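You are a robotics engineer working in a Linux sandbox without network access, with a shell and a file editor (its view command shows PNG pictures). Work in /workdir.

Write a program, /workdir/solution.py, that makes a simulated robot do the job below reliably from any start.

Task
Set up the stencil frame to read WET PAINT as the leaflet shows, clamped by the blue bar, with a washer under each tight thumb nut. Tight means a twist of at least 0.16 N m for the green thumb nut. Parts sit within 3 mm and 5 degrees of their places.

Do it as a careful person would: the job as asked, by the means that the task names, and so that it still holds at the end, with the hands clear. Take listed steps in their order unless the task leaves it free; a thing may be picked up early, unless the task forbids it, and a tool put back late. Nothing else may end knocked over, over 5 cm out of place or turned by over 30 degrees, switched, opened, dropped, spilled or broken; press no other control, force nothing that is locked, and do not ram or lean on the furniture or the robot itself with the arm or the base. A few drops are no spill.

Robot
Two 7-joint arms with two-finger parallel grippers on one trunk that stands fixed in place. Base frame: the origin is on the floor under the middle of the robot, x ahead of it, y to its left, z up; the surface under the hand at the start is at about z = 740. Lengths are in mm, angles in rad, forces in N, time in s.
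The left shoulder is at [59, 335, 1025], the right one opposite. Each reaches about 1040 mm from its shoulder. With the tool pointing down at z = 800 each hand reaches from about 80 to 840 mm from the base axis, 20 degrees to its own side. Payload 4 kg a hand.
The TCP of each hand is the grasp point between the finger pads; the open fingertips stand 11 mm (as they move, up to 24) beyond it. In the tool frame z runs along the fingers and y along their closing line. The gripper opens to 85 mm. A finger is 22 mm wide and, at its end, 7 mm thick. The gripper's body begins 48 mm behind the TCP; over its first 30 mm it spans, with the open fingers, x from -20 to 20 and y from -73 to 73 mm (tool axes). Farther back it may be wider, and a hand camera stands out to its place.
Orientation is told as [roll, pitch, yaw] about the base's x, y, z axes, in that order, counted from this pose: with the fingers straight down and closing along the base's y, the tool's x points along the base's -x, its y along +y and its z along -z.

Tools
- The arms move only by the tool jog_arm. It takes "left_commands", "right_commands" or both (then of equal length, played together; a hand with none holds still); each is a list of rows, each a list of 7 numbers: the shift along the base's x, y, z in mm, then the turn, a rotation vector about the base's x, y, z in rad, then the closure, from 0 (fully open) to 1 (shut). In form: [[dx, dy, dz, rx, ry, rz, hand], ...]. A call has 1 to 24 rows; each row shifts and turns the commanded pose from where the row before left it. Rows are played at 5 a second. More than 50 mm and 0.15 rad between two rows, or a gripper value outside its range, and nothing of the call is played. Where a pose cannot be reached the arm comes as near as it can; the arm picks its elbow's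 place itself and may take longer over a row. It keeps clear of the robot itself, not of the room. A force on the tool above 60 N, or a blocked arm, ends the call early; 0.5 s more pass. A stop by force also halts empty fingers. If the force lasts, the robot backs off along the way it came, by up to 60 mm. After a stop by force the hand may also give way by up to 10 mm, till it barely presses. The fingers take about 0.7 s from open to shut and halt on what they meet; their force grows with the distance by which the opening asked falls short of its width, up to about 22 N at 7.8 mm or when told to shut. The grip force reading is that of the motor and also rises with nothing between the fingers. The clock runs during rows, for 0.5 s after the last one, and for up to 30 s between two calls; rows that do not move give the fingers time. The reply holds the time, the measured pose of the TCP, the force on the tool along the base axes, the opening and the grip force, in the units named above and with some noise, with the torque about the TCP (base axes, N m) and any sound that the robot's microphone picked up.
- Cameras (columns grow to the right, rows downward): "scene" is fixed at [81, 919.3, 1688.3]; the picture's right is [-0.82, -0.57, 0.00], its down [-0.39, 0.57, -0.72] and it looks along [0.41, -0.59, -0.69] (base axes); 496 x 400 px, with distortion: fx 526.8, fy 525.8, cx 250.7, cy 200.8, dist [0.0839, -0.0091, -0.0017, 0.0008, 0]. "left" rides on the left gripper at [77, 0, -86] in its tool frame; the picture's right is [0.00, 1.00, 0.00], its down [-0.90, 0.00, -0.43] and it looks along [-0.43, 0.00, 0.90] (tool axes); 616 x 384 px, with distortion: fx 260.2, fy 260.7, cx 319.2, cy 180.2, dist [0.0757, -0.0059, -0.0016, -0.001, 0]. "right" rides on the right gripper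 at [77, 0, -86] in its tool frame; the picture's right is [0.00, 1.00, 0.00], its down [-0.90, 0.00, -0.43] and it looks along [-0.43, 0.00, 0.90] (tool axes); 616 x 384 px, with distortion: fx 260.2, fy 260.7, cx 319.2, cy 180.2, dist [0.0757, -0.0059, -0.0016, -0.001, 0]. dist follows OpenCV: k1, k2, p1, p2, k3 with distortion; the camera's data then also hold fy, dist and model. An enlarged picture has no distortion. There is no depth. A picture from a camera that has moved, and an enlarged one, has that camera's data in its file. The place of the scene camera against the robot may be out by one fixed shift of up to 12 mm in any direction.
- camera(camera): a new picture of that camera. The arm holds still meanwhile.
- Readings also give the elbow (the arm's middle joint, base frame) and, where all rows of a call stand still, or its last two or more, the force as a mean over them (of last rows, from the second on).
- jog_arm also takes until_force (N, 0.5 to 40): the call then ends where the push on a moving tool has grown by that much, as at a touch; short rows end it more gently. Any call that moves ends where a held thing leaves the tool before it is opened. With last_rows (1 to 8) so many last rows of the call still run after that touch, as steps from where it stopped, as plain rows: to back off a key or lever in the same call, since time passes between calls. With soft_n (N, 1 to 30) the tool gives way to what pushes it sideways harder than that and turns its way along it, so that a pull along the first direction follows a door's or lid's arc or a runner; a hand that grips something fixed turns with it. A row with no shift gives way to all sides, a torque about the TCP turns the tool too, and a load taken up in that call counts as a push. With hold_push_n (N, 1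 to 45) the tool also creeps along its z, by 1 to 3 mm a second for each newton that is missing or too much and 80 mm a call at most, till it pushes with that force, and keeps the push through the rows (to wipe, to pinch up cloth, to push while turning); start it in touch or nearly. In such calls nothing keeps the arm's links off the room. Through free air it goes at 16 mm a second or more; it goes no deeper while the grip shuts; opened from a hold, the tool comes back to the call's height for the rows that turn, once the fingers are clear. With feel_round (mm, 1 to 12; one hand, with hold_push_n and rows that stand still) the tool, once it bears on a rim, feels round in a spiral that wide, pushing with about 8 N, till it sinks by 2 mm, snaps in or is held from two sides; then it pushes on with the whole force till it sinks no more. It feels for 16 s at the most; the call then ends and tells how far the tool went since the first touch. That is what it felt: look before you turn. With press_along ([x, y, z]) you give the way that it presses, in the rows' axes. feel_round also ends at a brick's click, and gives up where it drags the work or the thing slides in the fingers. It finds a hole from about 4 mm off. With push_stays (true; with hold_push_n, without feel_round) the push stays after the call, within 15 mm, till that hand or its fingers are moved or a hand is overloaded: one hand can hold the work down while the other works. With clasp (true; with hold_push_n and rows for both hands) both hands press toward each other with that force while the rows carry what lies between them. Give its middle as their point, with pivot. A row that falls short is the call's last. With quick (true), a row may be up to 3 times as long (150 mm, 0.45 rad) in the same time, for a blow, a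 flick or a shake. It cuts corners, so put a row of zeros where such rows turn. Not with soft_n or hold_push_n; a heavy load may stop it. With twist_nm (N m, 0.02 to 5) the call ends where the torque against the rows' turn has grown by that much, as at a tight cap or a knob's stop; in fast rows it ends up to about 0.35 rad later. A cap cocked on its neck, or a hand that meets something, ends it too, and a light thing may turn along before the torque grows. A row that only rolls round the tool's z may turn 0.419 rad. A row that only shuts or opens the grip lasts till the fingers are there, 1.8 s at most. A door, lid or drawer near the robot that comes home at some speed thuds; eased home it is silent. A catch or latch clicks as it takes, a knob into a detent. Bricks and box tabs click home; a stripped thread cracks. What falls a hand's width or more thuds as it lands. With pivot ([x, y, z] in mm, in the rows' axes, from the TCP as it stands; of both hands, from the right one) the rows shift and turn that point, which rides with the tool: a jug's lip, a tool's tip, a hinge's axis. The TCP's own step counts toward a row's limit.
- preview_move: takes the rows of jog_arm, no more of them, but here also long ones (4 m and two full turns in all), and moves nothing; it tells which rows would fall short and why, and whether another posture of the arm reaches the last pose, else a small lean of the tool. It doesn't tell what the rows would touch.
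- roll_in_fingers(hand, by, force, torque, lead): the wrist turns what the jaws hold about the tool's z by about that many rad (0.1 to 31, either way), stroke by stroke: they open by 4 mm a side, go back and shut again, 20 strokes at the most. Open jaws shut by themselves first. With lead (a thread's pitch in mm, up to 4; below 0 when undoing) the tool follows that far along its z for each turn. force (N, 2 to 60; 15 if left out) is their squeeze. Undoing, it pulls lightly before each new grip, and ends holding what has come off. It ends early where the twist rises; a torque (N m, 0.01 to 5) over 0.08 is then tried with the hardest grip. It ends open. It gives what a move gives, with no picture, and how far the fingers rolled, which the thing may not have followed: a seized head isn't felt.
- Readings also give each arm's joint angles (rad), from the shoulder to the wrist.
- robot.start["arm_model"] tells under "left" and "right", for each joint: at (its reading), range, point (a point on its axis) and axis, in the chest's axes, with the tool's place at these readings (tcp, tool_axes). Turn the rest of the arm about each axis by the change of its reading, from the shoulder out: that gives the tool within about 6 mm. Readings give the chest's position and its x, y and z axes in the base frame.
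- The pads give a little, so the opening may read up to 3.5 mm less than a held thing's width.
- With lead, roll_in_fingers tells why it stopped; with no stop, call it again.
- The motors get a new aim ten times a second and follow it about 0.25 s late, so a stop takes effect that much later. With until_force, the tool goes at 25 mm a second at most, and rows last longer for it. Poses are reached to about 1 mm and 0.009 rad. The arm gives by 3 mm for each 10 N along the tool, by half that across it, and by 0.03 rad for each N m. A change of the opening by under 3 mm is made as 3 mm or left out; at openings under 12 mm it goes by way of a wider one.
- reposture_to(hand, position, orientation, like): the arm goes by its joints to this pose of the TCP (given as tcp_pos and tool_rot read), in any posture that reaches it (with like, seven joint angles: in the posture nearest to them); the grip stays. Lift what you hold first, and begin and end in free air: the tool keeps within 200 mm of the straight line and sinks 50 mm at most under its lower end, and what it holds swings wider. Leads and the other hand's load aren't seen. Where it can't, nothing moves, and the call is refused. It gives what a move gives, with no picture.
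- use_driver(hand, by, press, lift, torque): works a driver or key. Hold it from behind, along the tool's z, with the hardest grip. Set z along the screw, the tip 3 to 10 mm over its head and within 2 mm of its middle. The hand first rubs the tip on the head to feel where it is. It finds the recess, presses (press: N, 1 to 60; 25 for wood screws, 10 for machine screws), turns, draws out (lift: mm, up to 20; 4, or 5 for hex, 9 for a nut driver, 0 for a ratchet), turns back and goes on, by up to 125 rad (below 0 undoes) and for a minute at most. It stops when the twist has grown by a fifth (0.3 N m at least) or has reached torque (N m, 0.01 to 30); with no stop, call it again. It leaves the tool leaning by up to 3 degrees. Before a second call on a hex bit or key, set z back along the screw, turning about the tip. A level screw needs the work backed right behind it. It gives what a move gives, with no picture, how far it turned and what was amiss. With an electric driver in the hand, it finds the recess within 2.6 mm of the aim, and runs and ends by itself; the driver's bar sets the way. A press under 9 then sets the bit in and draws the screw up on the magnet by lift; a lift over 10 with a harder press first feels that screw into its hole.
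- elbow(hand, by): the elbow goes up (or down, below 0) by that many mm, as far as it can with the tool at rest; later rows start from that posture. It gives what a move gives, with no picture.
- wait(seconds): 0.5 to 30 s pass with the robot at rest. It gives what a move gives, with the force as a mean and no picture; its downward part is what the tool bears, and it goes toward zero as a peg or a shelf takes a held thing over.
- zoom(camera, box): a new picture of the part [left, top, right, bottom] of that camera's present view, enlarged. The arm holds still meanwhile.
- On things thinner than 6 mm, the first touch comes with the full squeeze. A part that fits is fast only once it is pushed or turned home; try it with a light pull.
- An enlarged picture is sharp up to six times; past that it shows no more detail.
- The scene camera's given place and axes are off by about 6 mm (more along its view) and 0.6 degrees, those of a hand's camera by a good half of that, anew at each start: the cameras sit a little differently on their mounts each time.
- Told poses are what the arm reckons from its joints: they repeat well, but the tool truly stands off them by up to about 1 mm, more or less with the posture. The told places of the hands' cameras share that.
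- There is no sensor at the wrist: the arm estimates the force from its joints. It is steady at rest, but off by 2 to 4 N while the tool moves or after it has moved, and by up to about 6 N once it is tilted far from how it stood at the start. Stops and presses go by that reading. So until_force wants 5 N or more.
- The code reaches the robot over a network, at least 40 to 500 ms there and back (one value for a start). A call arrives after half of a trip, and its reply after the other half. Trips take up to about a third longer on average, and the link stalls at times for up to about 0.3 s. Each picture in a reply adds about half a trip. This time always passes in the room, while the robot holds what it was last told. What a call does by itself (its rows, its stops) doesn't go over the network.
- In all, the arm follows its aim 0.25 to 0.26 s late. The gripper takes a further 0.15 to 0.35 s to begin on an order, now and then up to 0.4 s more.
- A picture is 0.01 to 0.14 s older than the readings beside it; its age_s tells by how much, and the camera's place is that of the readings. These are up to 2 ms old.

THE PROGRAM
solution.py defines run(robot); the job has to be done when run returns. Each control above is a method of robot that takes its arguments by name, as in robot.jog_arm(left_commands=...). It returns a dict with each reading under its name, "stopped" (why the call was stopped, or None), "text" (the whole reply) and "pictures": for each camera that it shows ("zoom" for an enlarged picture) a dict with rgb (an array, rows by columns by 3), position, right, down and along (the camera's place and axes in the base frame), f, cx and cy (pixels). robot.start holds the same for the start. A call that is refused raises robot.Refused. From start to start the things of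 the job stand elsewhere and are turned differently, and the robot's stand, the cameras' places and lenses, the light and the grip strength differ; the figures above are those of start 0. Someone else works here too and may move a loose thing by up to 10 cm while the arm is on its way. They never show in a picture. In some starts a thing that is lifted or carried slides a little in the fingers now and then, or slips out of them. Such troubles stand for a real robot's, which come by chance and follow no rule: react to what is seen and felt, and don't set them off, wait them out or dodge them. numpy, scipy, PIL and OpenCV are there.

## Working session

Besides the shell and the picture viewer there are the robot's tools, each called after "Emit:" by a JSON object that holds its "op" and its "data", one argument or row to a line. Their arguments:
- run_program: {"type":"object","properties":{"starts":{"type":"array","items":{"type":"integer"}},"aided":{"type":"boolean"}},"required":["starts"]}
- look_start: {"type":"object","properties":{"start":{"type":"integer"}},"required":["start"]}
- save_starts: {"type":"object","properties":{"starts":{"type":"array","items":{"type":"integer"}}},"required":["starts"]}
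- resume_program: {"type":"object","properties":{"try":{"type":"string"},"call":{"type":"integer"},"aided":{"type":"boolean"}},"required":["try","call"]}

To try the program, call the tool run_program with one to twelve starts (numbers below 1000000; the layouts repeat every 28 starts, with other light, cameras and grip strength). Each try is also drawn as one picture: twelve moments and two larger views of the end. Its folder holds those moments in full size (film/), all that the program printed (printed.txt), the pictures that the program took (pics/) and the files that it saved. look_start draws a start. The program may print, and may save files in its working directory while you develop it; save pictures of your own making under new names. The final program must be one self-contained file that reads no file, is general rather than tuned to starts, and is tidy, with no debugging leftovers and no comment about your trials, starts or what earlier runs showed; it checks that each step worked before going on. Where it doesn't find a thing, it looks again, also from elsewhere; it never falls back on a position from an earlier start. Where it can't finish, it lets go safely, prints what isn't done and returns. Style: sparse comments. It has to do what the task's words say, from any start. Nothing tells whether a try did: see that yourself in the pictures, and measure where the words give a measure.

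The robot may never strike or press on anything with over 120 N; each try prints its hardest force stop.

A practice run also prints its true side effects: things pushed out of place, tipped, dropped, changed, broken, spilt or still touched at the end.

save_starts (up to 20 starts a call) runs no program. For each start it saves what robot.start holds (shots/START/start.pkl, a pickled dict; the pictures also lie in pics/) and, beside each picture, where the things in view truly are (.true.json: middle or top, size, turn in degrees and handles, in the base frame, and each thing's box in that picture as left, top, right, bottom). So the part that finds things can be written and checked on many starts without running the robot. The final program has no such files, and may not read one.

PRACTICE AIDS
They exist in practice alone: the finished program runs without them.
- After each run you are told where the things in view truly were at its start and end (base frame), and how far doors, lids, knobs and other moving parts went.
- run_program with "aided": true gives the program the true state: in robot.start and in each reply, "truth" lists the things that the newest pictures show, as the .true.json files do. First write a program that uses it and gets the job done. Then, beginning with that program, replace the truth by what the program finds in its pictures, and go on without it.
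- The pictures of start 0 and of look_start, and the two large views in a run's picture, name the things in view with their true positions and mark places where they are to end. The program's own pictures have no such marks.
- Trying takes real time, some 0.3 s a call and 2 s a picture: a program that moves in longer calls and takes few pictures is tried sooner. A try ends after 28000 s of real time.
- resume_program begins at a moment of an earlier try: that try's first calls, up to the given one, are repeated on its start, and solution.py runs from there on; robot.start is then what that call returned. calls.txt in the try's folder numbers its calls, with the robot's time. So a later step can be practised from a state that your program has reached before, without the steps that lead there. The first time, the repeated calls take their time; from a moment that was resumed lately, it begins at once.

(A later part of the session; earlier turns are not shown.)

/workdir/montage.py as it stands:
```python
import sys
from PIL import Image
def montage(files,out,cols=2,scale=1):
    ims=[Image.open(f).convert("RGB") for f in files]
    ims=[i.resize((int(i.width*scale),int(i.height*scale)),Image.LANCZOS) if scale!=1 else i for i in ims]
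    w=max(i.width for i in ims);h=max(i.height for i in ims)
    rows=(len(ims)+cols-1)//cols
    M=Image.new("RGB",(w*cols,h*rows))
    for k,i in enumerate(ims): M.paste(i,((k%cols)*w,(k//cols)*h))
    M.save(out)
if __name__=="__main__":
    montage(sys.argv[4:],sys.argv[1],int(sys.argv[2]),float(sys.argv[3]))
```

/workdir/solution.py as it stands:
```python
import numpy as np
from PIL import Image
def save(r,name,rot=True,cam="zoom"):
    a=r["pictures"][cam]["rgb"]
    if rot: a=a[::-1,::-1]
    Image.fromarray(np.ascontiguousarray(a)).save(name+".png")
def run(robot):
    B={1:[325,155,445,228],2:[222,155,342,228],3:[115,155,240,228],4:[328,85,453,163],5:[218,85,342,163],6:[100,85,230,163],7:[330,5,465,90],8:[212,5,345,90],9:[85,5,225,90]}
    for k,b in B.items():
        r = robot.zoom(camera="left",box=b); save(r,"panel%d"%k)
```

View /tmp/a.png

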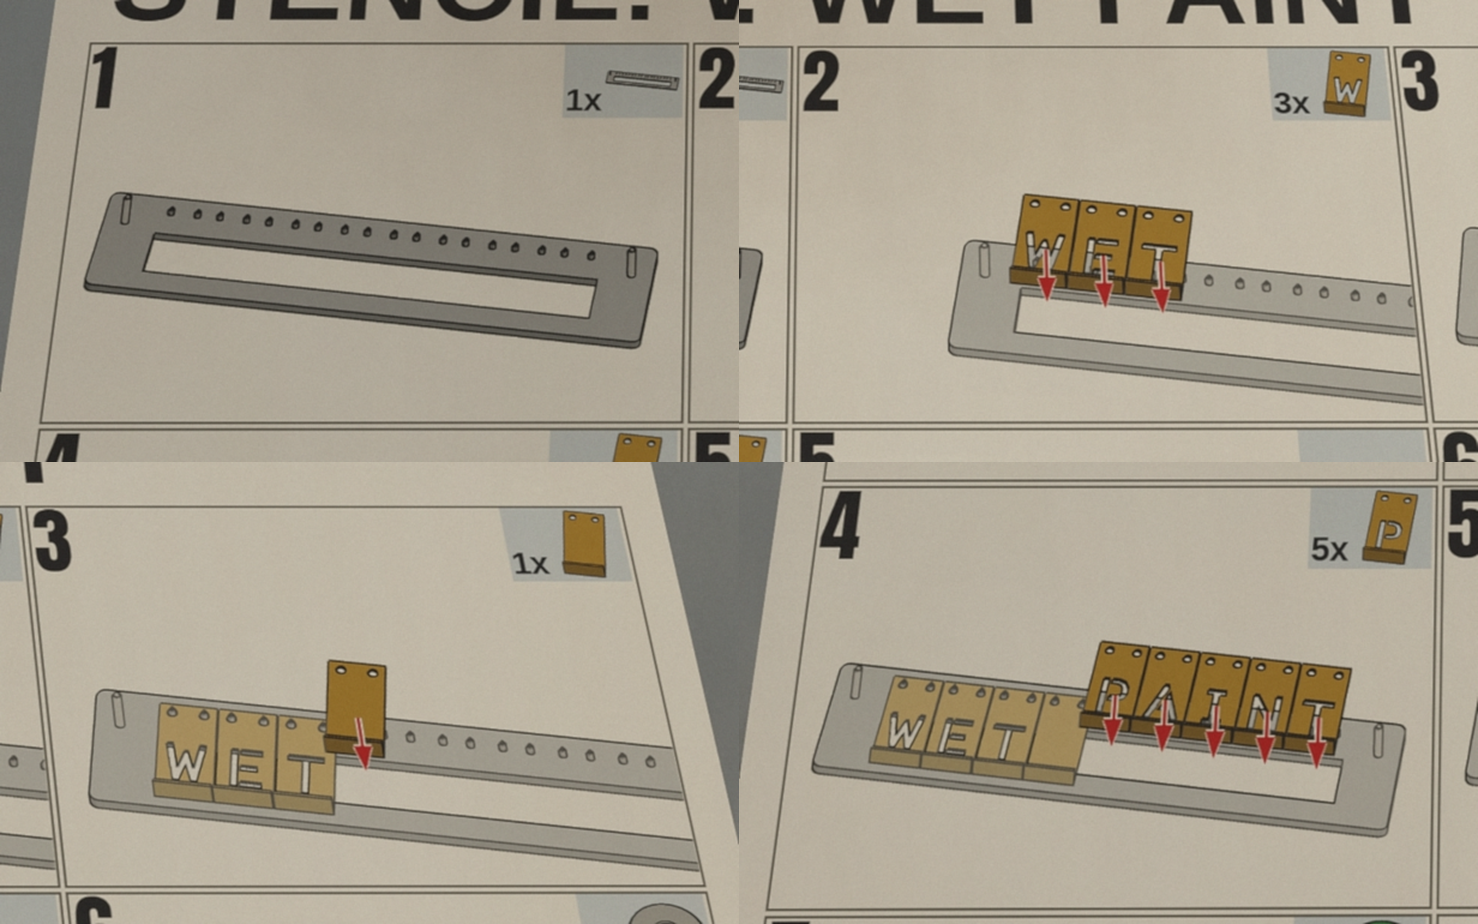

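View /tmp/b.png

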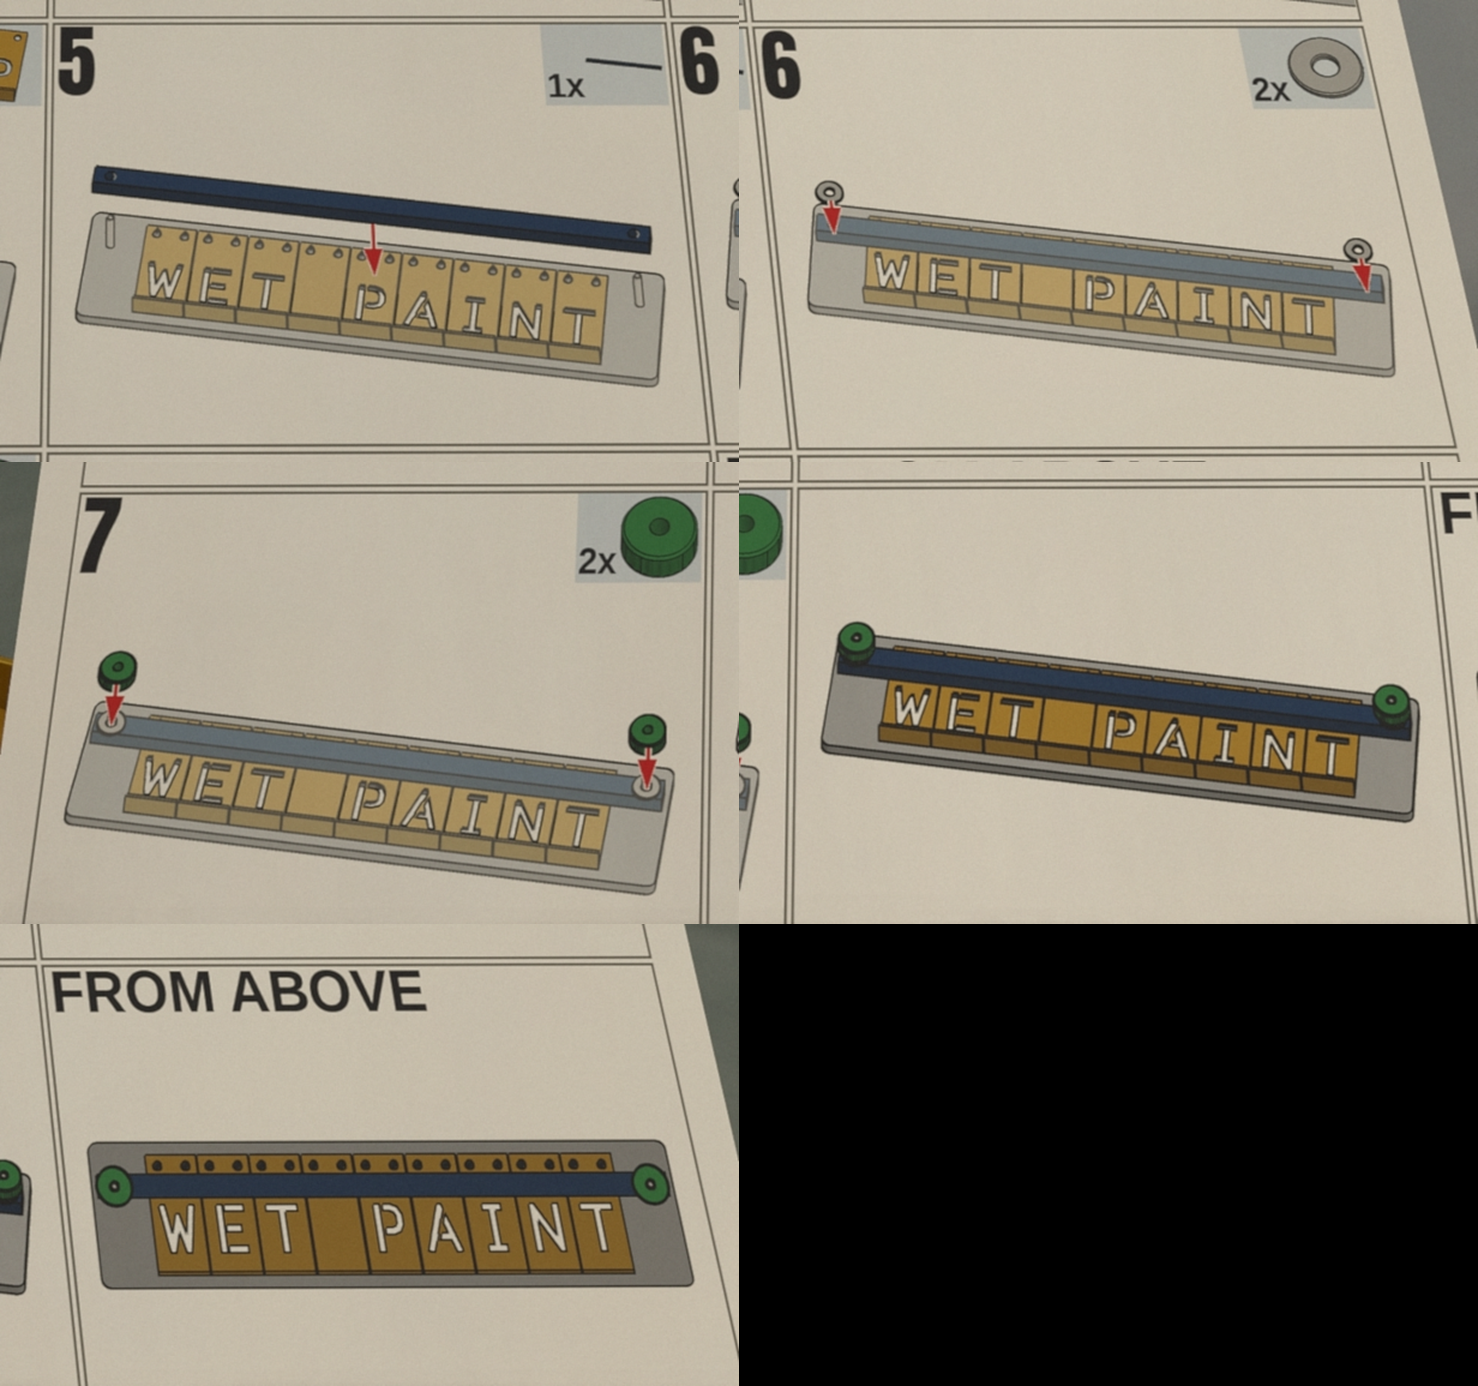

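```bash
cd /workdir; cat > lay.py <<'EOF'
import json,glob,pickle,sys
import numpy as np
from PIL import Image, ImageDraw
def things(s):
    T={}
    for c in ("scene","left","right"):
        for t in json.load(open(f"shots/{s}/pics/000_{c}.true.json"))["things"]:
            T[(t["name"],tuple(t["centre"]))]=t
    return list(T.values())
if __name__=="__main__":
  S=range(14)
  M=Image.new("RGB",(4*480,4*280),"white");d=ImageDraw.Draw(M)
  for k,s in enumerate(S):
    ox,oy=(k%4)*480,(k//4)*280
    f=lambda p:(ox+240-(p[1]-100)*0.36,oy+275-(p[0]-250)*0.36)
    d.rectangle([ox,oy,ox+479,oy+279],outline="black");d.text((ox+3,oy+3),str(s),fill="black")
    d.line([f((250,0)),f((1000,0))],fill="#ddd")
    for x in (400,600,800): d.line([f((x,-500)),f((x,700))],fill="#ddd")
    for t in things(s):
        a=np.radians(t["yaw"]);u=np.array([np.cos(a),np.sin(a)]);v=np.array([-u[1],u[0]]);c=np.array(t["centre"][:2]);w,h=t["size"][0]/2,t["size"][1]/2
        col={"stencil frame":"gray","letter stencil":"orange","blank stencil":"brown","blue clamp bar":"blue","steel washer":"black","green thumb nut":"green"}.get(t["name"],"red")
        P=[c+w*u+h*v,c-w*u+h*v,c-w*u-h*v,c+w*u-h*v]
        d.polygon([f(p) for p in P],outline=col)
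        if "stencil" in t["name"]: d.line([f(P[2]),f(P[3])],fill=col,width=3)
    print(s,[(t["name"],t["centre"],t["yaw"],t["size"]) for t in things(s) if t["name"] in("stencil frame","blue clamp bar") or ("stencil" not in t["name"] and "washer" not in t["name"] and "green" not in t["name"])], len([t for t in things(s) if t["name"].endswith("stencil")]))
  M.save("/tmp/lay.png")
EOF
python3 lay.py
```

```text
0 [('stencil frame', [566.0, 131.0, 761.0], -94.0, [412.0, 92.0, 43.0]), ('blue clamp bar', [376.0, 69.0, 746.0], 101.0, [404.0, 15.0, 12.0]), ('orange end disc', [520.0, -340.0, 745.0], 90.0, [40.0, 40.0, 10.0])] 9
1 [('stencil frame', [576.0, 231.0, 761.0], -89.0, [412.0, 92.0, 43.0]), ('blue clamp bar', [397.0, 197.0, 746.0], -81.0, [404.0, 15.0, 12.0]), ('orange end disc', [520.0, -240.0, 745.0], 90.0, [40.0, 40.0, 10.0])] 9
2 [('stencil frame', [622.0, 143.0, 761.0], -89.0, [412.0, 92.0, 43.0]), ('blue clamp bar', [536.0, 65.0, 746.0], -92.0, [404.0, 15.0, 12.0]), ('orange end disc', [570.0, -290.0, 745.0], 90.0, [40.0, 40.0, 10.0])] 9
3 [('stencil frame', [613.0, 160.0, 761.0], -90.0, [412.0, 92.0, 43.0]), ('blue clamp bar', [508.0, 174.0, 746.0], -98.0, [404.0, 15.0, 12.0]), ('orange end disc', [570.0, -290.0, 745.0], 90.0, [40.0, 40.0, 10.0])] 9
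4 [('stencil frame', [563.0, 210.0, 761.0], -90.0, [412.0, 92.0, 43.0]), ('blue clamp bar', [465.0, 230.0, 746.0], -93.0, [404.0, 15.0, 12.0]), ('orange end disc', [520.0, -240.0, 745.0], 90.0, [40.0, 40.0, 10.0])] 9
5 [('stencil frame', [607.0, 184.0, 761.0], -89.0, [412.0, 92.0, 43.0]), ('blue clamp bar', [499.0, 166.0, 746.0], -81.0, [404.0, 15.0, 12.0]), ('orange end disc', [570.0, -290.0, 745.0], 90.0, [40.0, 40.0, 10.0])] 9
6 [('stencil frame', [554.0, 76.0, 761.0], -90.0, [412.0, 92.0, 43.0]), ('blue clamp bar', [381.0, -56.0, 746.0], 80.0, [404.0, 15.0, 12.0]), ('orange end disc', [520.0, -390.0, 745.0], 90.0, [40.0, 40.0, 10.0])] 9
7 [('stencil frame', [568.0, 108.0, 761.0], -91.0, [412.0, 92.0, 43.0]), ('blue clamp bar', [447.0, 147.0, 746.0], -95.0, [404.0, 15.0, 12.0]), ('orange end disc', [520.0, -340.0, 745.0], 90.0, [40.0, 40.0, 10.0])] 9
8 [('stencil frame', [615.0, 203.0, 761.0], -90.0, [412.0, 92.0, 43.0]), ('blue clamp bar', [541.0, 235.0, 746.0], -89.0, [404.0, 15.0, 12.0]), ('orange end disc', [570.0, -240.0, 745.0], 90.0, [40.0, 40.0, 10.0])] 9
9 [('stencil frame', [609.0, 67.0, 761.0], -92.0, [412.0, 92.0, 43.0]), ('blue clamp bar', [460.0, -50.0, 746.0], -97.0, [404.0, 15.0, 12.0]), ('orange end disc', [570.0, -390.0, 745.0], 90.0, [40.0, 40.0, 10.0])] 9
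10 [('stencil frame', [564.0, 161.0, 761.0], -90.0, [412.0, 92.0, 43.0]), ('blue clamp bar', [456.0, 106.0, 746.0], -93.0, [404.0, 15.0, 12.0])] 9
11 [('stencil frame', [603.0, 173.0, 761.0], -86.0, [412.0, 92.0, 43.0]), ('blue clamp bar', [436.0, 183.0, 746.0], -85.0, [404.0, 15.0, 12.0]), ('orange end disc', [570.0, -290.0, 745.0], 90.0, [40.0, 40.0, 10.0])] 9
12 [('stencil frame', [566.0, 172.0, 761.0], -91.0, [412.0, 92.0, 43.0]), ('blue clamp bar', [419.0, 183.0, 746.0], 101.0, [404.0, 15.0, 12.0])] 9
13 [('stencil frame', [573.0, 84.0, 761.0], 90.0, [412.0, 92.0, 43.0]), ('blue clamp bar', [357.0, -6.0, 746.0], -52.0, [404.0, 15.0, 12.0])] 9
```

View /tmp/lay.png

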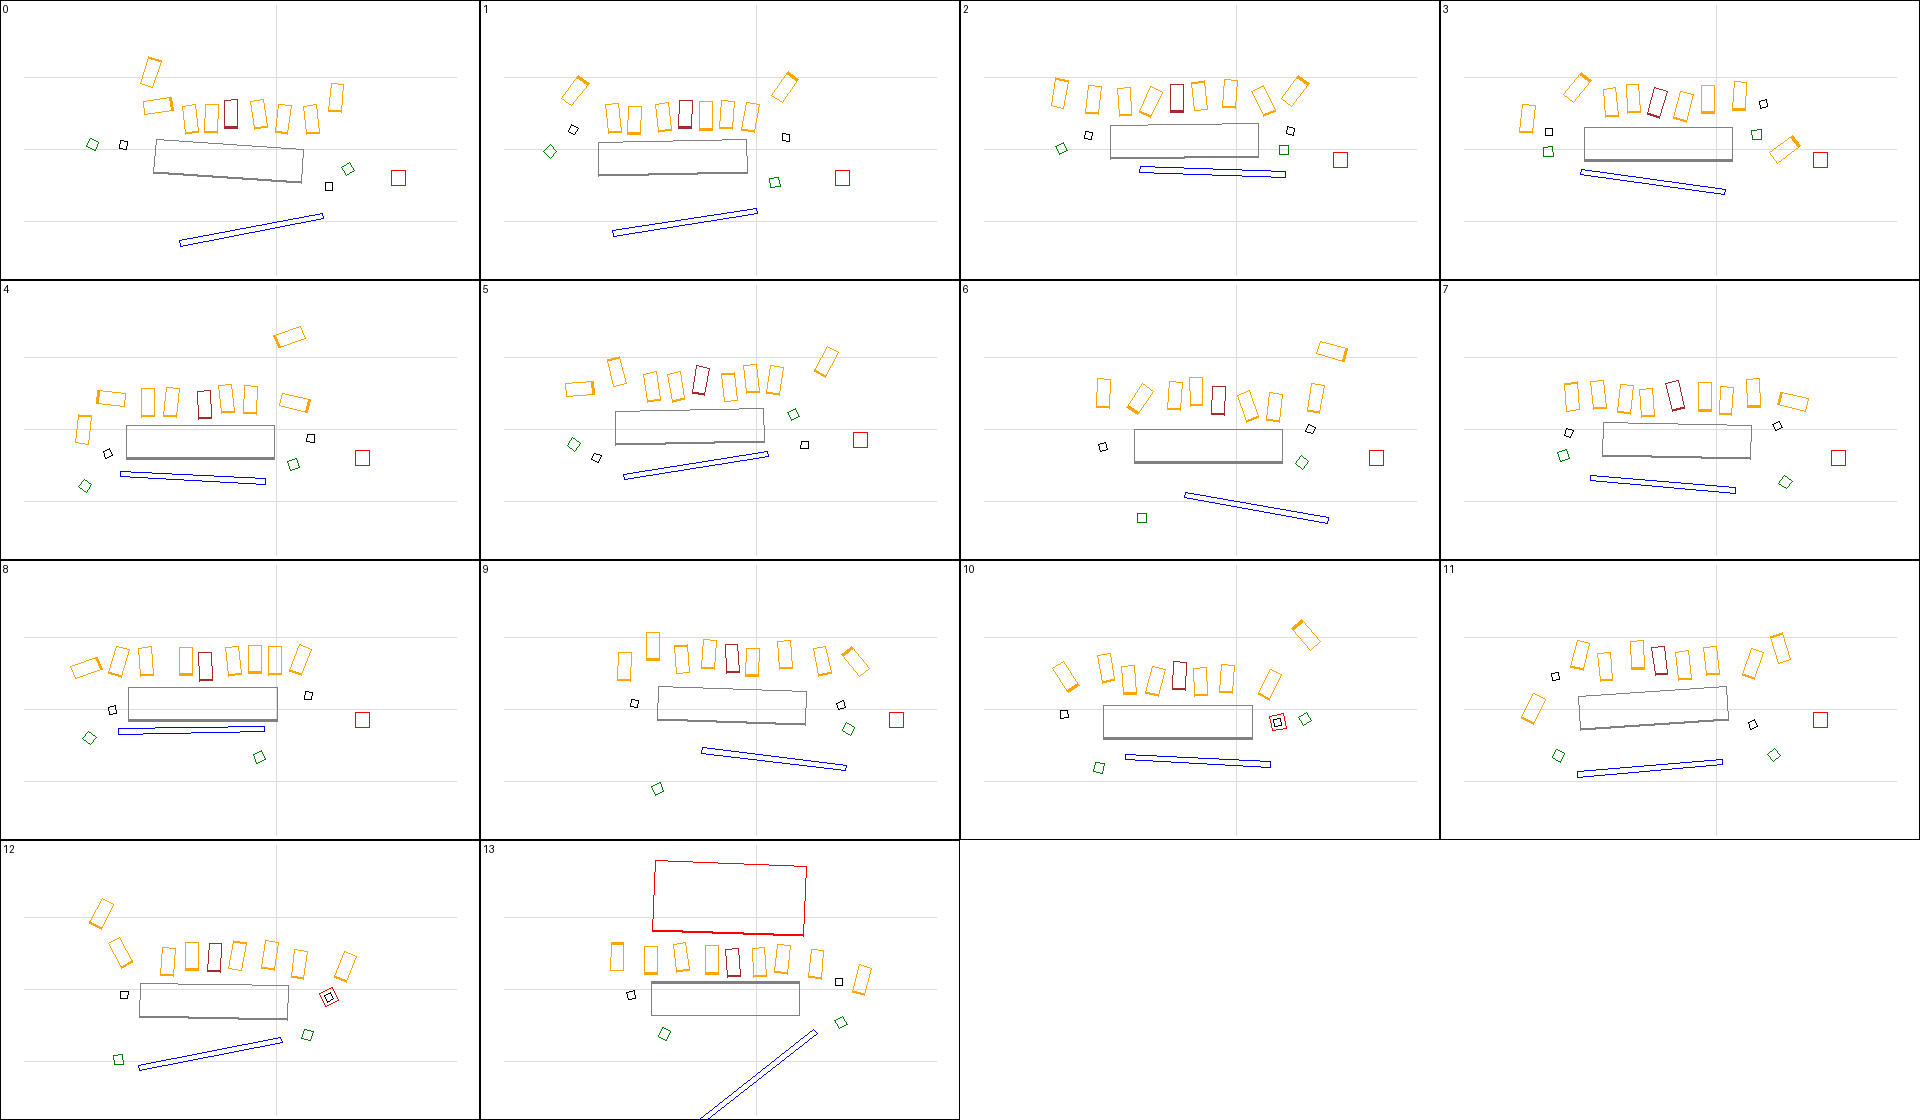

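```bash
cd /workdir; python3 montage.py /tmp/a.png 4 1 $(for s in 2 3 4 5 6 8 9 10 11 12 13 7; do echo shots/$s/pics/000_scene.png; done); python3 montage.py /tmp/b.png 3 1 $(for s in 2 3 4 5 6 8 9 10 11 12 13 7; do echo shots/$s/pics/000_left.png; done); python3 - <<'EOF'
import lay,pickle
for s in (10,13):
    for t in lay.things(s): 
        if 'letter' not in t['name']: print(s,t)
for s in range(14):
    p=pickle.load(open(f'shots/{s}/start.pkl','rb'))
    print(s,p['left_tcp_pos'],p['right_tcp_pos'],p['chest position'],p['pictures']['scene']['position'],p['pictures']['scene']['f'],p['pictures']['left']['f'],p['pictures']['left']['cx'],p['pictures']['left']['rgb'].shape,p['pictures']['left']['position']-p['left_tcp_pos'],p['pictures']['left']['along'])
EOF
```

```text
10 {'name': 'stencil frame', 'centre': [564.0, 161.0, 761.0], 'size': [412.0, 92.0, 43.0], 'yaw': -90.0, 'tilt': 0, 'foot_top_z': [740.0, 783.0], 'box': [373, 157, 654, 212]}
10 {'name': 'blank stencil', 'centre': [693.0, 157.0, 748.0], 'size': [36.0, 76.0, 16.0], 'yaw': -92.0, 'tilt': 0, 'foot_top_z': [740.0, 756.0], 'box': [464, 227, 496, 261]}
10 {'name': 'blue clamp bar', 'centre': [456.0, 106.0, 746.0], 'size': [404.0, 15.0, 12.0], 'yaw': -93.0, 'tilt': 0, 'foot_top_z': [740.0, 752.0], 'box': [348, 104, 634, 137]}
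10 {'name': 'steel washer', 'centre': [585.0, 477.0, 757.0], 'size': [20.0, 20.0, 2.0], 'yaw': 92.0, 'tilt': 0, 'foot_top_z': [756.0, 758.0]}
10 {'name': 'steel washer', 'centre': [563.0, -116.0, 757.0], 'size': [20.0, 20.0, 2.0], 'yaw': 101.0, 'tilt': 0, 'foot_top_z': [756.0, 758.0], 'box': [328, 183, 340, 193]}
10 {'name': 'green thumb nut', 'centre': [437.0, 380.0, 748.0], 'size': [26.0, 26.0, 16.0], 'yaw': 80.0, 'tilt': 0, 'foot_top_z': [740.0, 756.0]}
10 {'name': 'green thumb nut', 'centre': [572.0, -192.0, 748.0], 'size': [26.0, 26.0, 16.0], 'yaw': 124.0, 'tilt': 0, 'foot_top_z': [740.0, 756.0], 'box': [281, 183, 297, 199]}
10 {'name': 'washer rest', 'centre': [563.0, -116.0, 748.0], 'size': [40.0, 40.0, 16.0], 'yaw': -79.0, 'tilt': 0, 'foot_top_z': [740.0, 756.0], 'box': [320, 171, 346, 197]}
13 {'name': 'stencil frame', 'centre': [573.0, 84.0, 761.0], 'size': [412.0, 92.0, 43.0], 'yaw': 90.0, 'tilt': 0, 'foot_top_z': [740.0, 783.0], 'box': [400, 141, 664, 196]}
13 {'name': 'blank stencil', 'centre': [674.0, 64.0, 748.0], 'size': [36.0, 76.0, 16.0], 'yaw': -87.0, 'tilt': 0, 'foot_top_z': [740.0, 756.0], 'box': [480, 199, 516, 235]}
13 {'name': 'blue clamp bar', 'centre': [357.0, -6.0, 746.0], 'size': [404.0, 15.0, 12.0], 'yaw': -52.0, 'tilt': 0, 'foot_top_z': [740.0, 752.0], 'box': [381, -39, 611, 121]}
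13 {'name': 'steel washer', 'centre': [583.0, 347.0, 757.0], 'size': [20.0, 20.0, 2.0], 'yaw': 100.0, 'tilt': 0, 'foot_top_z': [756.0, 758.0]}
13 {'name': 'steel washer', 'centre': [620.0, -230.0, 757.0], 'size': [20.0, 20.0, 2.0], 'yaw': 93.0, 'tilt': 0, 'foot_top_z': [756.0, 758.0], 'box': [336, 192, 347, 202]}
13 {'name': 'green thumb nut', 'centre': [475.0, 254.0, 748.0], 'size': [26.0, 26.0, 16.0], 'yaw': -25.0, 'tilt': 0, 'foot_top_z': [740.0, 756.0]}
13 {'name': 'green thumb nut', 'centre': [507.0, -236.0, 748.0], 'size': [26.0, 26.0, 16.0], 'yaw': 121.0, 'tilt': 0, 'foot_top_z': [740.0, 756.0], 'box': [332, 126, 349, 142]}
13 {'name': 'stencil leaflet', 'centre': [852.0, 74.0, 873.0], 'size': [420.0, 193.0, 265.0], 'yaw': -92.0, 'tilt': 0, 'foot_top_z': [740.0, 1005.0], 'box': [374, 247, 673, 401]}
0 [493.9, 227.3, 1054.0] [474.3, -265.5, 1023.0] [-0.1, 0.1, 1024.9] [  81.   919.3 1688.3] 526.8 260.2 319.2 (384, 616, 3) [-77.    0.3  86.5] [ 4.308e-01 -3.000e-04 -9.025e-01]
1 [486.9, 241.7, 1066.2] [511.7, -184.0, 1000.4] [-0.2, 0.1, 1024.7] [1.1000e+00 1.0451e+03 1.5869e+03] 526.8 260.2 319.2 (384, 616, 3) [-77.   -0.5  86.8] [ 4.311e-01  9.000e-04 -9.024e-01]
2 [495.3, 225.0, 1055.8] [515.5, -272.8, 989.1] [0.1, -0.0, 1024.9] [ 205.2  758.7 1378.9] 502.6 260.2 319.2 (384, 616, 3) [-76.7   0.4  85.3] [ 0.4349 -0.0015 -0.9005]
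3 [422.4, 181.8, 1085.7] [485.2, -244.8, 991.0] [0.0, 0.1, 1024.6] [ 127.3  758.3 1337.4] 473.3 260.2 319.2 (384, 616, 3) [-77.   -0.5  87. ] [ 4.286e-01  8.000e-04 -9.035e-01]
4 [547.2, 287.9, 982.6] [503.8, -203.5, 1028.6] [0.1, 0.0, 1024.9] [ 326.3  864.9 1389.4] 381.6 260.2 319.2 (384, 616, 3) [-76.8   0.2  86.8] [ 4.313e-01 -2.000e-04 -9.023e-01]
5 [495.8, 223.0, 1034.2] [492.4, -230.6, 1014.2] [-0.0, -0.1, 1024.9] [ 415.4  842.1 1478.8] 387.3 260.2 319.2 (384, 616, 3) [-76.9  -0.6  86.6] [ 4.312e-01 -1.000e-04 -9.023e-01]
6 [513.6, 178.1, 1012.2] [501.0, -377.3, 1011.4] [0.1, 0.1, 1024.7] [ 145.3  -80.4 2066. ] 526.8 260.2 319.2 (384, 616, 3) [-77.   -0.4  86.5] [ 0.4298  0.0019 -0.9029]
7 [513.5, 176.0, 1030.1] [491.6, -232.4, 982.2] [-0.0, 0.1, 1024.8] [  45.5  841.8 1719.9] 526.8 260.2 319.2 (384, 616, 3) [-76.7   0.4  86.6] [ 0.4286 -0.0032 -0.9035]
8 [534.6, 327.3, 996.0] [516.3, -168.3, 997.9] [-0.1, -0.2, 1024.9] [ 384.7  -33.3 1714.1] 526.8 260.2 319.2 (384, 616, 3) [-76.6   0.2  86.6] [ 4.305e-01  4.000e-04 -9.026e-01]
9 [439.7, 133.4, 1075.9] [549.0, -359.9, 978.5] [0.1, -0.1, 1024.7] [ 199.8  744.7 1792.4] 526.8 260.2 319.2 (384, 616, 3) [-76.8   0.3  86.8] [ 4.301e-01  4.000e-04 -9.028e-01]
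10 [513.1, 178.9, 978.8] [438.4, -139.2, 1063.5] [-0.1, -0.0, 1024.9] [ 244.5  807.5 1448.3] 440.5 260.2 319.2 (384, 616, 3) [-77.3   0.2  87. ] [ 0.4311 -0.001  -0.9023]
11 [426.2, 172.2, 1071.4] [484.4, -246.5, 1014.5] [0.1, 0.1, 1024.7] [ 133.6  680.4 1456.2] 414.8 260.2 319.2 (384, 616, 3) [-76.5   0.2  86.6] [ 4.304e-01  2.000e-04 -9.026e-01]
12 [497.0, 220.1, 1039.5] [506.8, -195.9, 1005.8] [0.1, -0.1, 1024.9] [ 357.8  832.8 1417.1] 403.9 260.2 319.2 (384, 616, 3) [-77.    0.3  86.7] [ 4.311e-01  6.000e-04 -9.023e-01]
13 [536.3, 89.1, 998.8] [470.8, -271.4, 1084.8] [0.0, 0.1, 1024.7] [ 309.9  765.  1374.5] 511.8 260.2 319.2 (384, 616, 3) [-77.1   0.3  86.4] [ 0.4304  0.0012 -0.9026]
```

View /tmp/a.png

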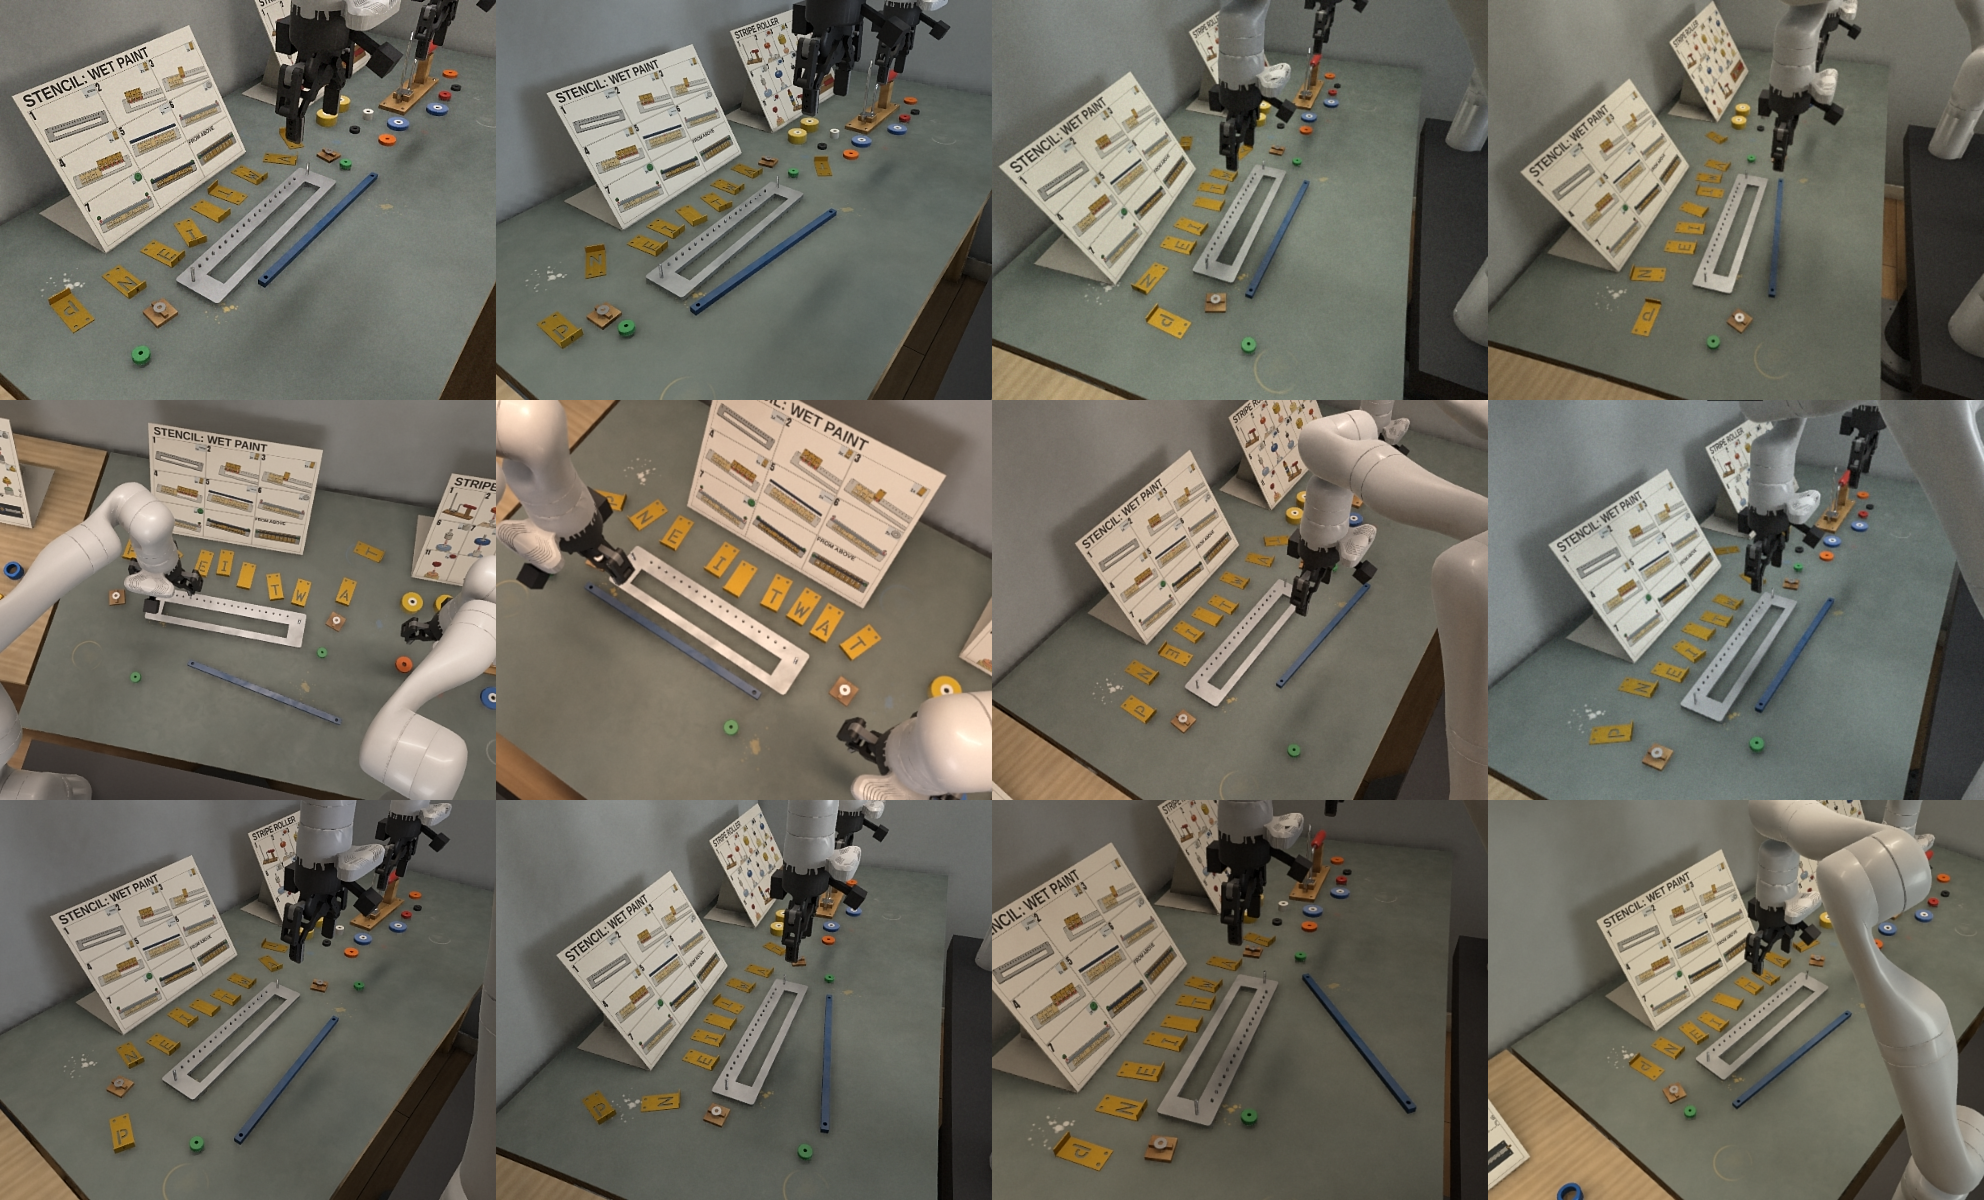

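View /tmp/b.png

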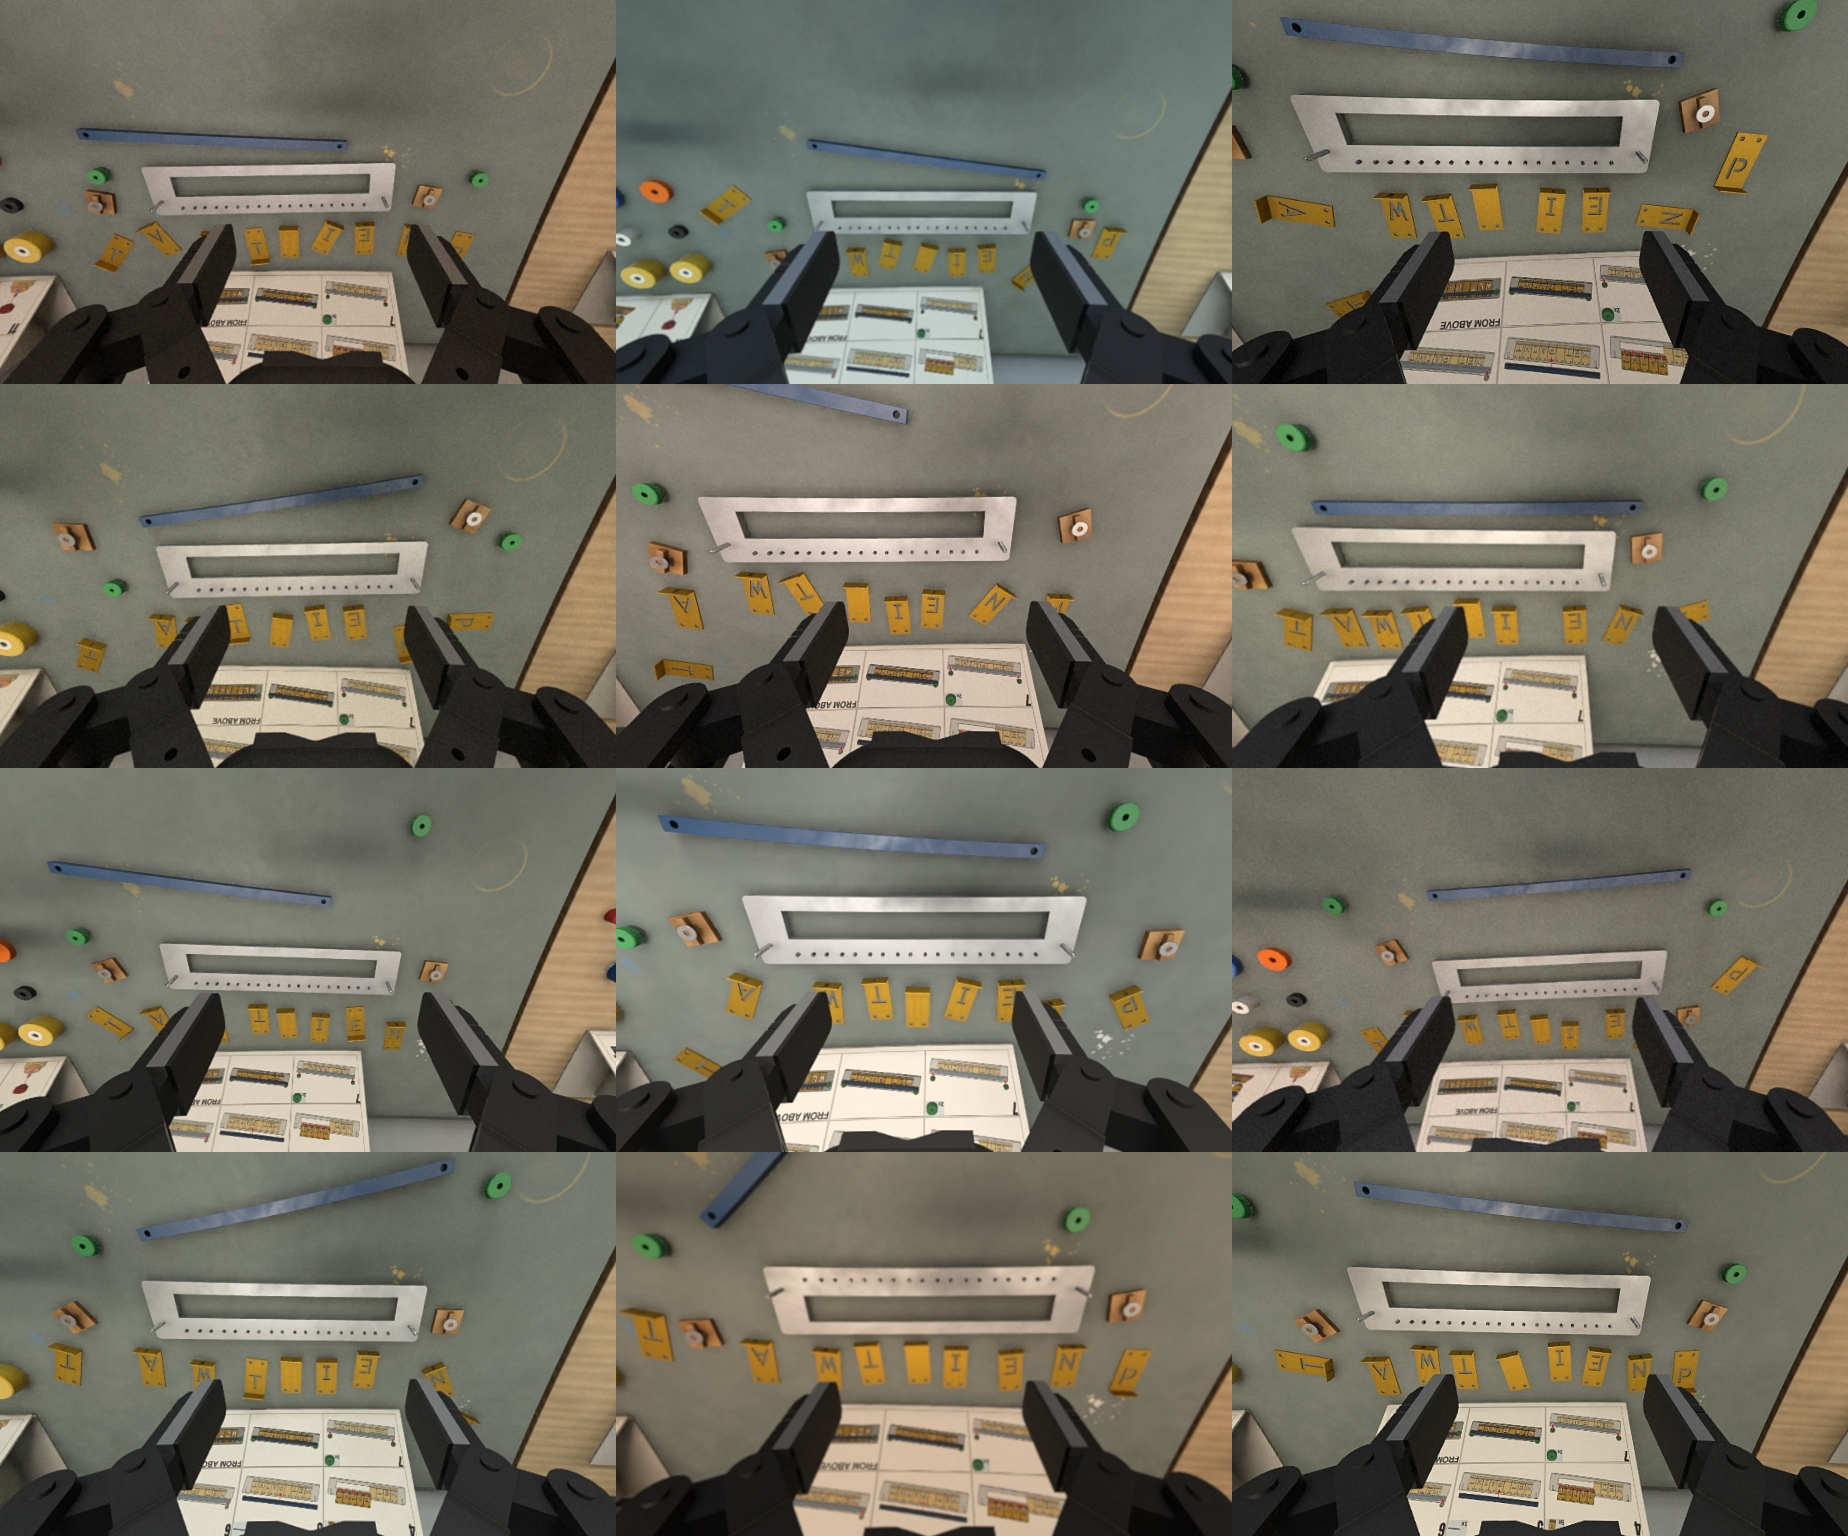

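```bash
cd /workdir; cat > base.py <<'EOF'
import numpy as np, cv2, pickle
from scipy.spatial.transform import Rotation as Rot
from PIL import Image
R0=np.diag([-1.0,1.0,-1.0])
class Arm:
    def __init__(s,robot,hand):
        s.robot=robot;s.hand=hand;s.grip=0.0;s.take(robot.start)
    def take(s,r):
        s.r=r
        if s.hand+"_tcp_pos" in r:
            s.p=np.array(r[s.hand+"_tcp_pos"],float);s.R=Rot.from_euler("xyz",r[s.hand+"_tool_rot"])
        return r
    def go(s,p=None,rpy=None,grip=None,step=45,**kw):
        p=s.p if p is None else np.array(p,float)
        R=s.R if rpy is None else Rot.from_euler("xyz",rpy)
        if grip is not None: s.grip=grip
        d=p-s.p;w=(R*s.R.inv()).as_rotvec()
        n=max(1,int(np.ceil(max(np.linalg.norm(d)/step,np.linalg.norm(w)/0.14))))
        rows=[[*map(float,d/n),*map(float,w/n),s.grip]]*n
        for i in range(0,n,24):
            r=s.take(s.robot.jog_arm(**{s.hand+"_commands":rows[i:i+24]},**kw))
        return r
    def rows(s,rows,**kw):
        s.grip=rows[-1][6]
        return s.take(s.robot.jog_arm(**{s.hand+"_commands":[[float(v) for v in r] for r in rows]},**kw))
    def pic(s):
        s.last=s.robot.camera(camera=s.hand)["pictures"][s.hand];return s.last
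    def zoom_at(s,P,half):
        c=s.last;u=project(c,np.array([P],float))[0]
        b=[u[0]-half,u[1]-half*384/616,u[0]+half,u[1]+half*384/616]
        return s.robot.zoom(camera=s.hand,box=[int(round(v)) for v in b])["pictures"]["zoom"]
def project(c,P):
    d=np.asarray(P,float)-c["position"];z=d@c["along"];x=d@c["right"]/z;y=d@c["down"]/z
    if "dist" in c:
        k1,k2,p1,p2,k3=c["dist"];r2=x*x+y*y;g=1+k1*r2+k2*r2*r2+k3*r2**3
        x,y=x*g+2*p1*x*y+p2*(r2+2*x*x),y*g+p1*(r2+2*y*y)+2*p2*x*y
    return np.stack([c["cx"]+c["f"]*x,c["cy"]+c.get("fy",c["f"])*y],-1)
def save(c,name):
    Image.fromarray(np.ascontiguousarray(c["rgb"])).save(name+".png");pickle.dump(c,open(name+".pkl","wb"))
EOF
cat base.py > solution.py; cat >> solution.py <<'EOF'
def run(robot):
    L=Arm(robot,"left")
    def look(name,P,off,rpy,half=52):
        r=L.go(np.array(P)+off,rpy); print(name,L.p,r["stopped"],r.get("left joints allow a turn about the tool's z of"))
        save(L.pic(),name+"_full"); save(L.zoom_at(P,half),name)
    look("E",[683,238,745],[10,0,90],[0,0,0],80)
    look("Eside",[683,238,745],[0,0,90],[0,0,-1.0],80)
    look("pins",[600,250,750],[0,0,80],[0,0,0],70)
    look("stud",[597,322,765],[0,0,70],[0,0,0],70)
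    look("studside",[597,322,760],[-20,0,60],[0,-0.6,0],70)
    look("washer",[611,423,752],[0,0,70],[0,0,0],70)
    look("washerside",[611,423,752],[-20,0,60],[0,-0.6,-0.8],70)
    look("nut",[613,509,752],[-10,0,60],[0,-0.2,0],60)
    look("bar",[342,245,750],[10,0,70],[0,0,0],70)
EOF
```

```text
(no output)
```

Emit:
{"op": "run_program", "data": {
  "starts": [0],
  "aided": true
}}

```text
start 0: the program ran to its end; ended at 21 s after 27 calls; force stops 0; side effects: none; picture: runs/006_start0/film.png
truly, at the start (base frame, mm): stencil frame middle [566.0, 131.0, 761.0], turned -94.0 degrees; letter stencil middle [684.0, -20.0, 748.0], turned -97.0 degrees; letter stencil middle [683.0, 238.0, 748.0], turned -83.0 degrees; letter stencil middle [743.0, -167.0, 748.0], turned -96.0 degrees; blank stencil middle [698.0, 125.0, 748.0], turned -89.0 degrees; letter stencil middle [813.0, 348.0, 748.0], turned 72.0 degrees; letter stencil middle [683.0, -99.0, 748.0], turned -85.0 degrees; letter stencil middle [685.0, 179.0, 748.0], turned -92.0 degrees; letter stencil middle [719.0, 329.0, 748.0], turned 8.0 degrees; letter stencil middle [698.0, 48.0, 748.0], turned -82.0 degrees; blue clamp bar middle [376.0, 69.0, 746.0], turned 101.0 degrees; steel washer middle [611.0, 423.0, 757.0], turned 82.0 degrees; steel washer middle [496.0, -147.0, 757.0], turned 90.0 degrees; green thumb nut middle [613.0, 509.0, 748.0], turned -25.0 degrees; green thumb nut middle [544.0, -200.0, 748.0], turned -59.0 degrees; orange end disc middle [520.0, -340.0, 745.0], turned 90.0 degrees
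truly, at the end (base frame, mm): stencil frame middle [566.0, 131.0, 761.0], turned -94.0 degrees; letter stencil middle [684.0, -20.0, 748.0], turned -97.0 degrees; letter stencil middle [683.0, 238.0, 748.0], turned -83.0 degrees; letter stencil middle [743.0, -167.0, 748.0], turned -96.0 degrees; blank stencil middle [698.0, 125.0, 748.0], turned -89.0 degrees; letter stencil middle [813.0, 348.0, 748.0], turned 72.0 degrees; letter stencil middle [683.0, -99.0, 748.0], turned -85.0 degrees; letter stencil middle [685.0, 179.0, 748.0], turned -92.0 degrees; letter stencil middle [719.0, 329.0, 748.0], turned 8.0 degrees; letter stencil middle [698.0, 48.0, 748.0], turned -82.0 degrees; blue clamp bar middle [376.0, 69.0, 746.0], turned 101.0 degrees; steel washer middle [611.0, 423.0, 757.0], turned 82.0 degrees; steel washer middle [496.0, -147.0, 757.0], turned 90.0 degrees; green thumb nut middle [613.0, 509.0, 748.0], turned -25.0 degrees; green thumb nut middle [544.0, -200.0, 748.0], turned -59.0 degrees; orange end disc middle [520.0, -340.0, 745.0], turned 90.0 degrees
E [692.5 236.8 834.1] None [0.349, -6.283]
Eside [686.4 238.2 834.9] None [0.0, -6.109]
pins [599.6 250.2 830. ] None [0.873, -6.283]
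stud [596.5 321.9 835.6] None [0.698, -6.283]
studside [577.2 322.3 820.1] None [2.967, -5.061]
washer [611.4 421.9 821.5] None [0.524, -6.283]
washerside [595.8 423.1 814. ] None [0.0, -6.109]
nut [603.3 508.3 812.2] None [0.349, -5.585]
bar [352.2 245.2 820.3] None [1.745, -6.283]
```

```bash
cd /workdir/runs/006_start0; python3 ../../montage.py /tmp/a.png 3 1 E.png Eside.png pins.png stud.png studside.png washer.png washerside.png nut.png bar.png
```

```text
(no output)
```

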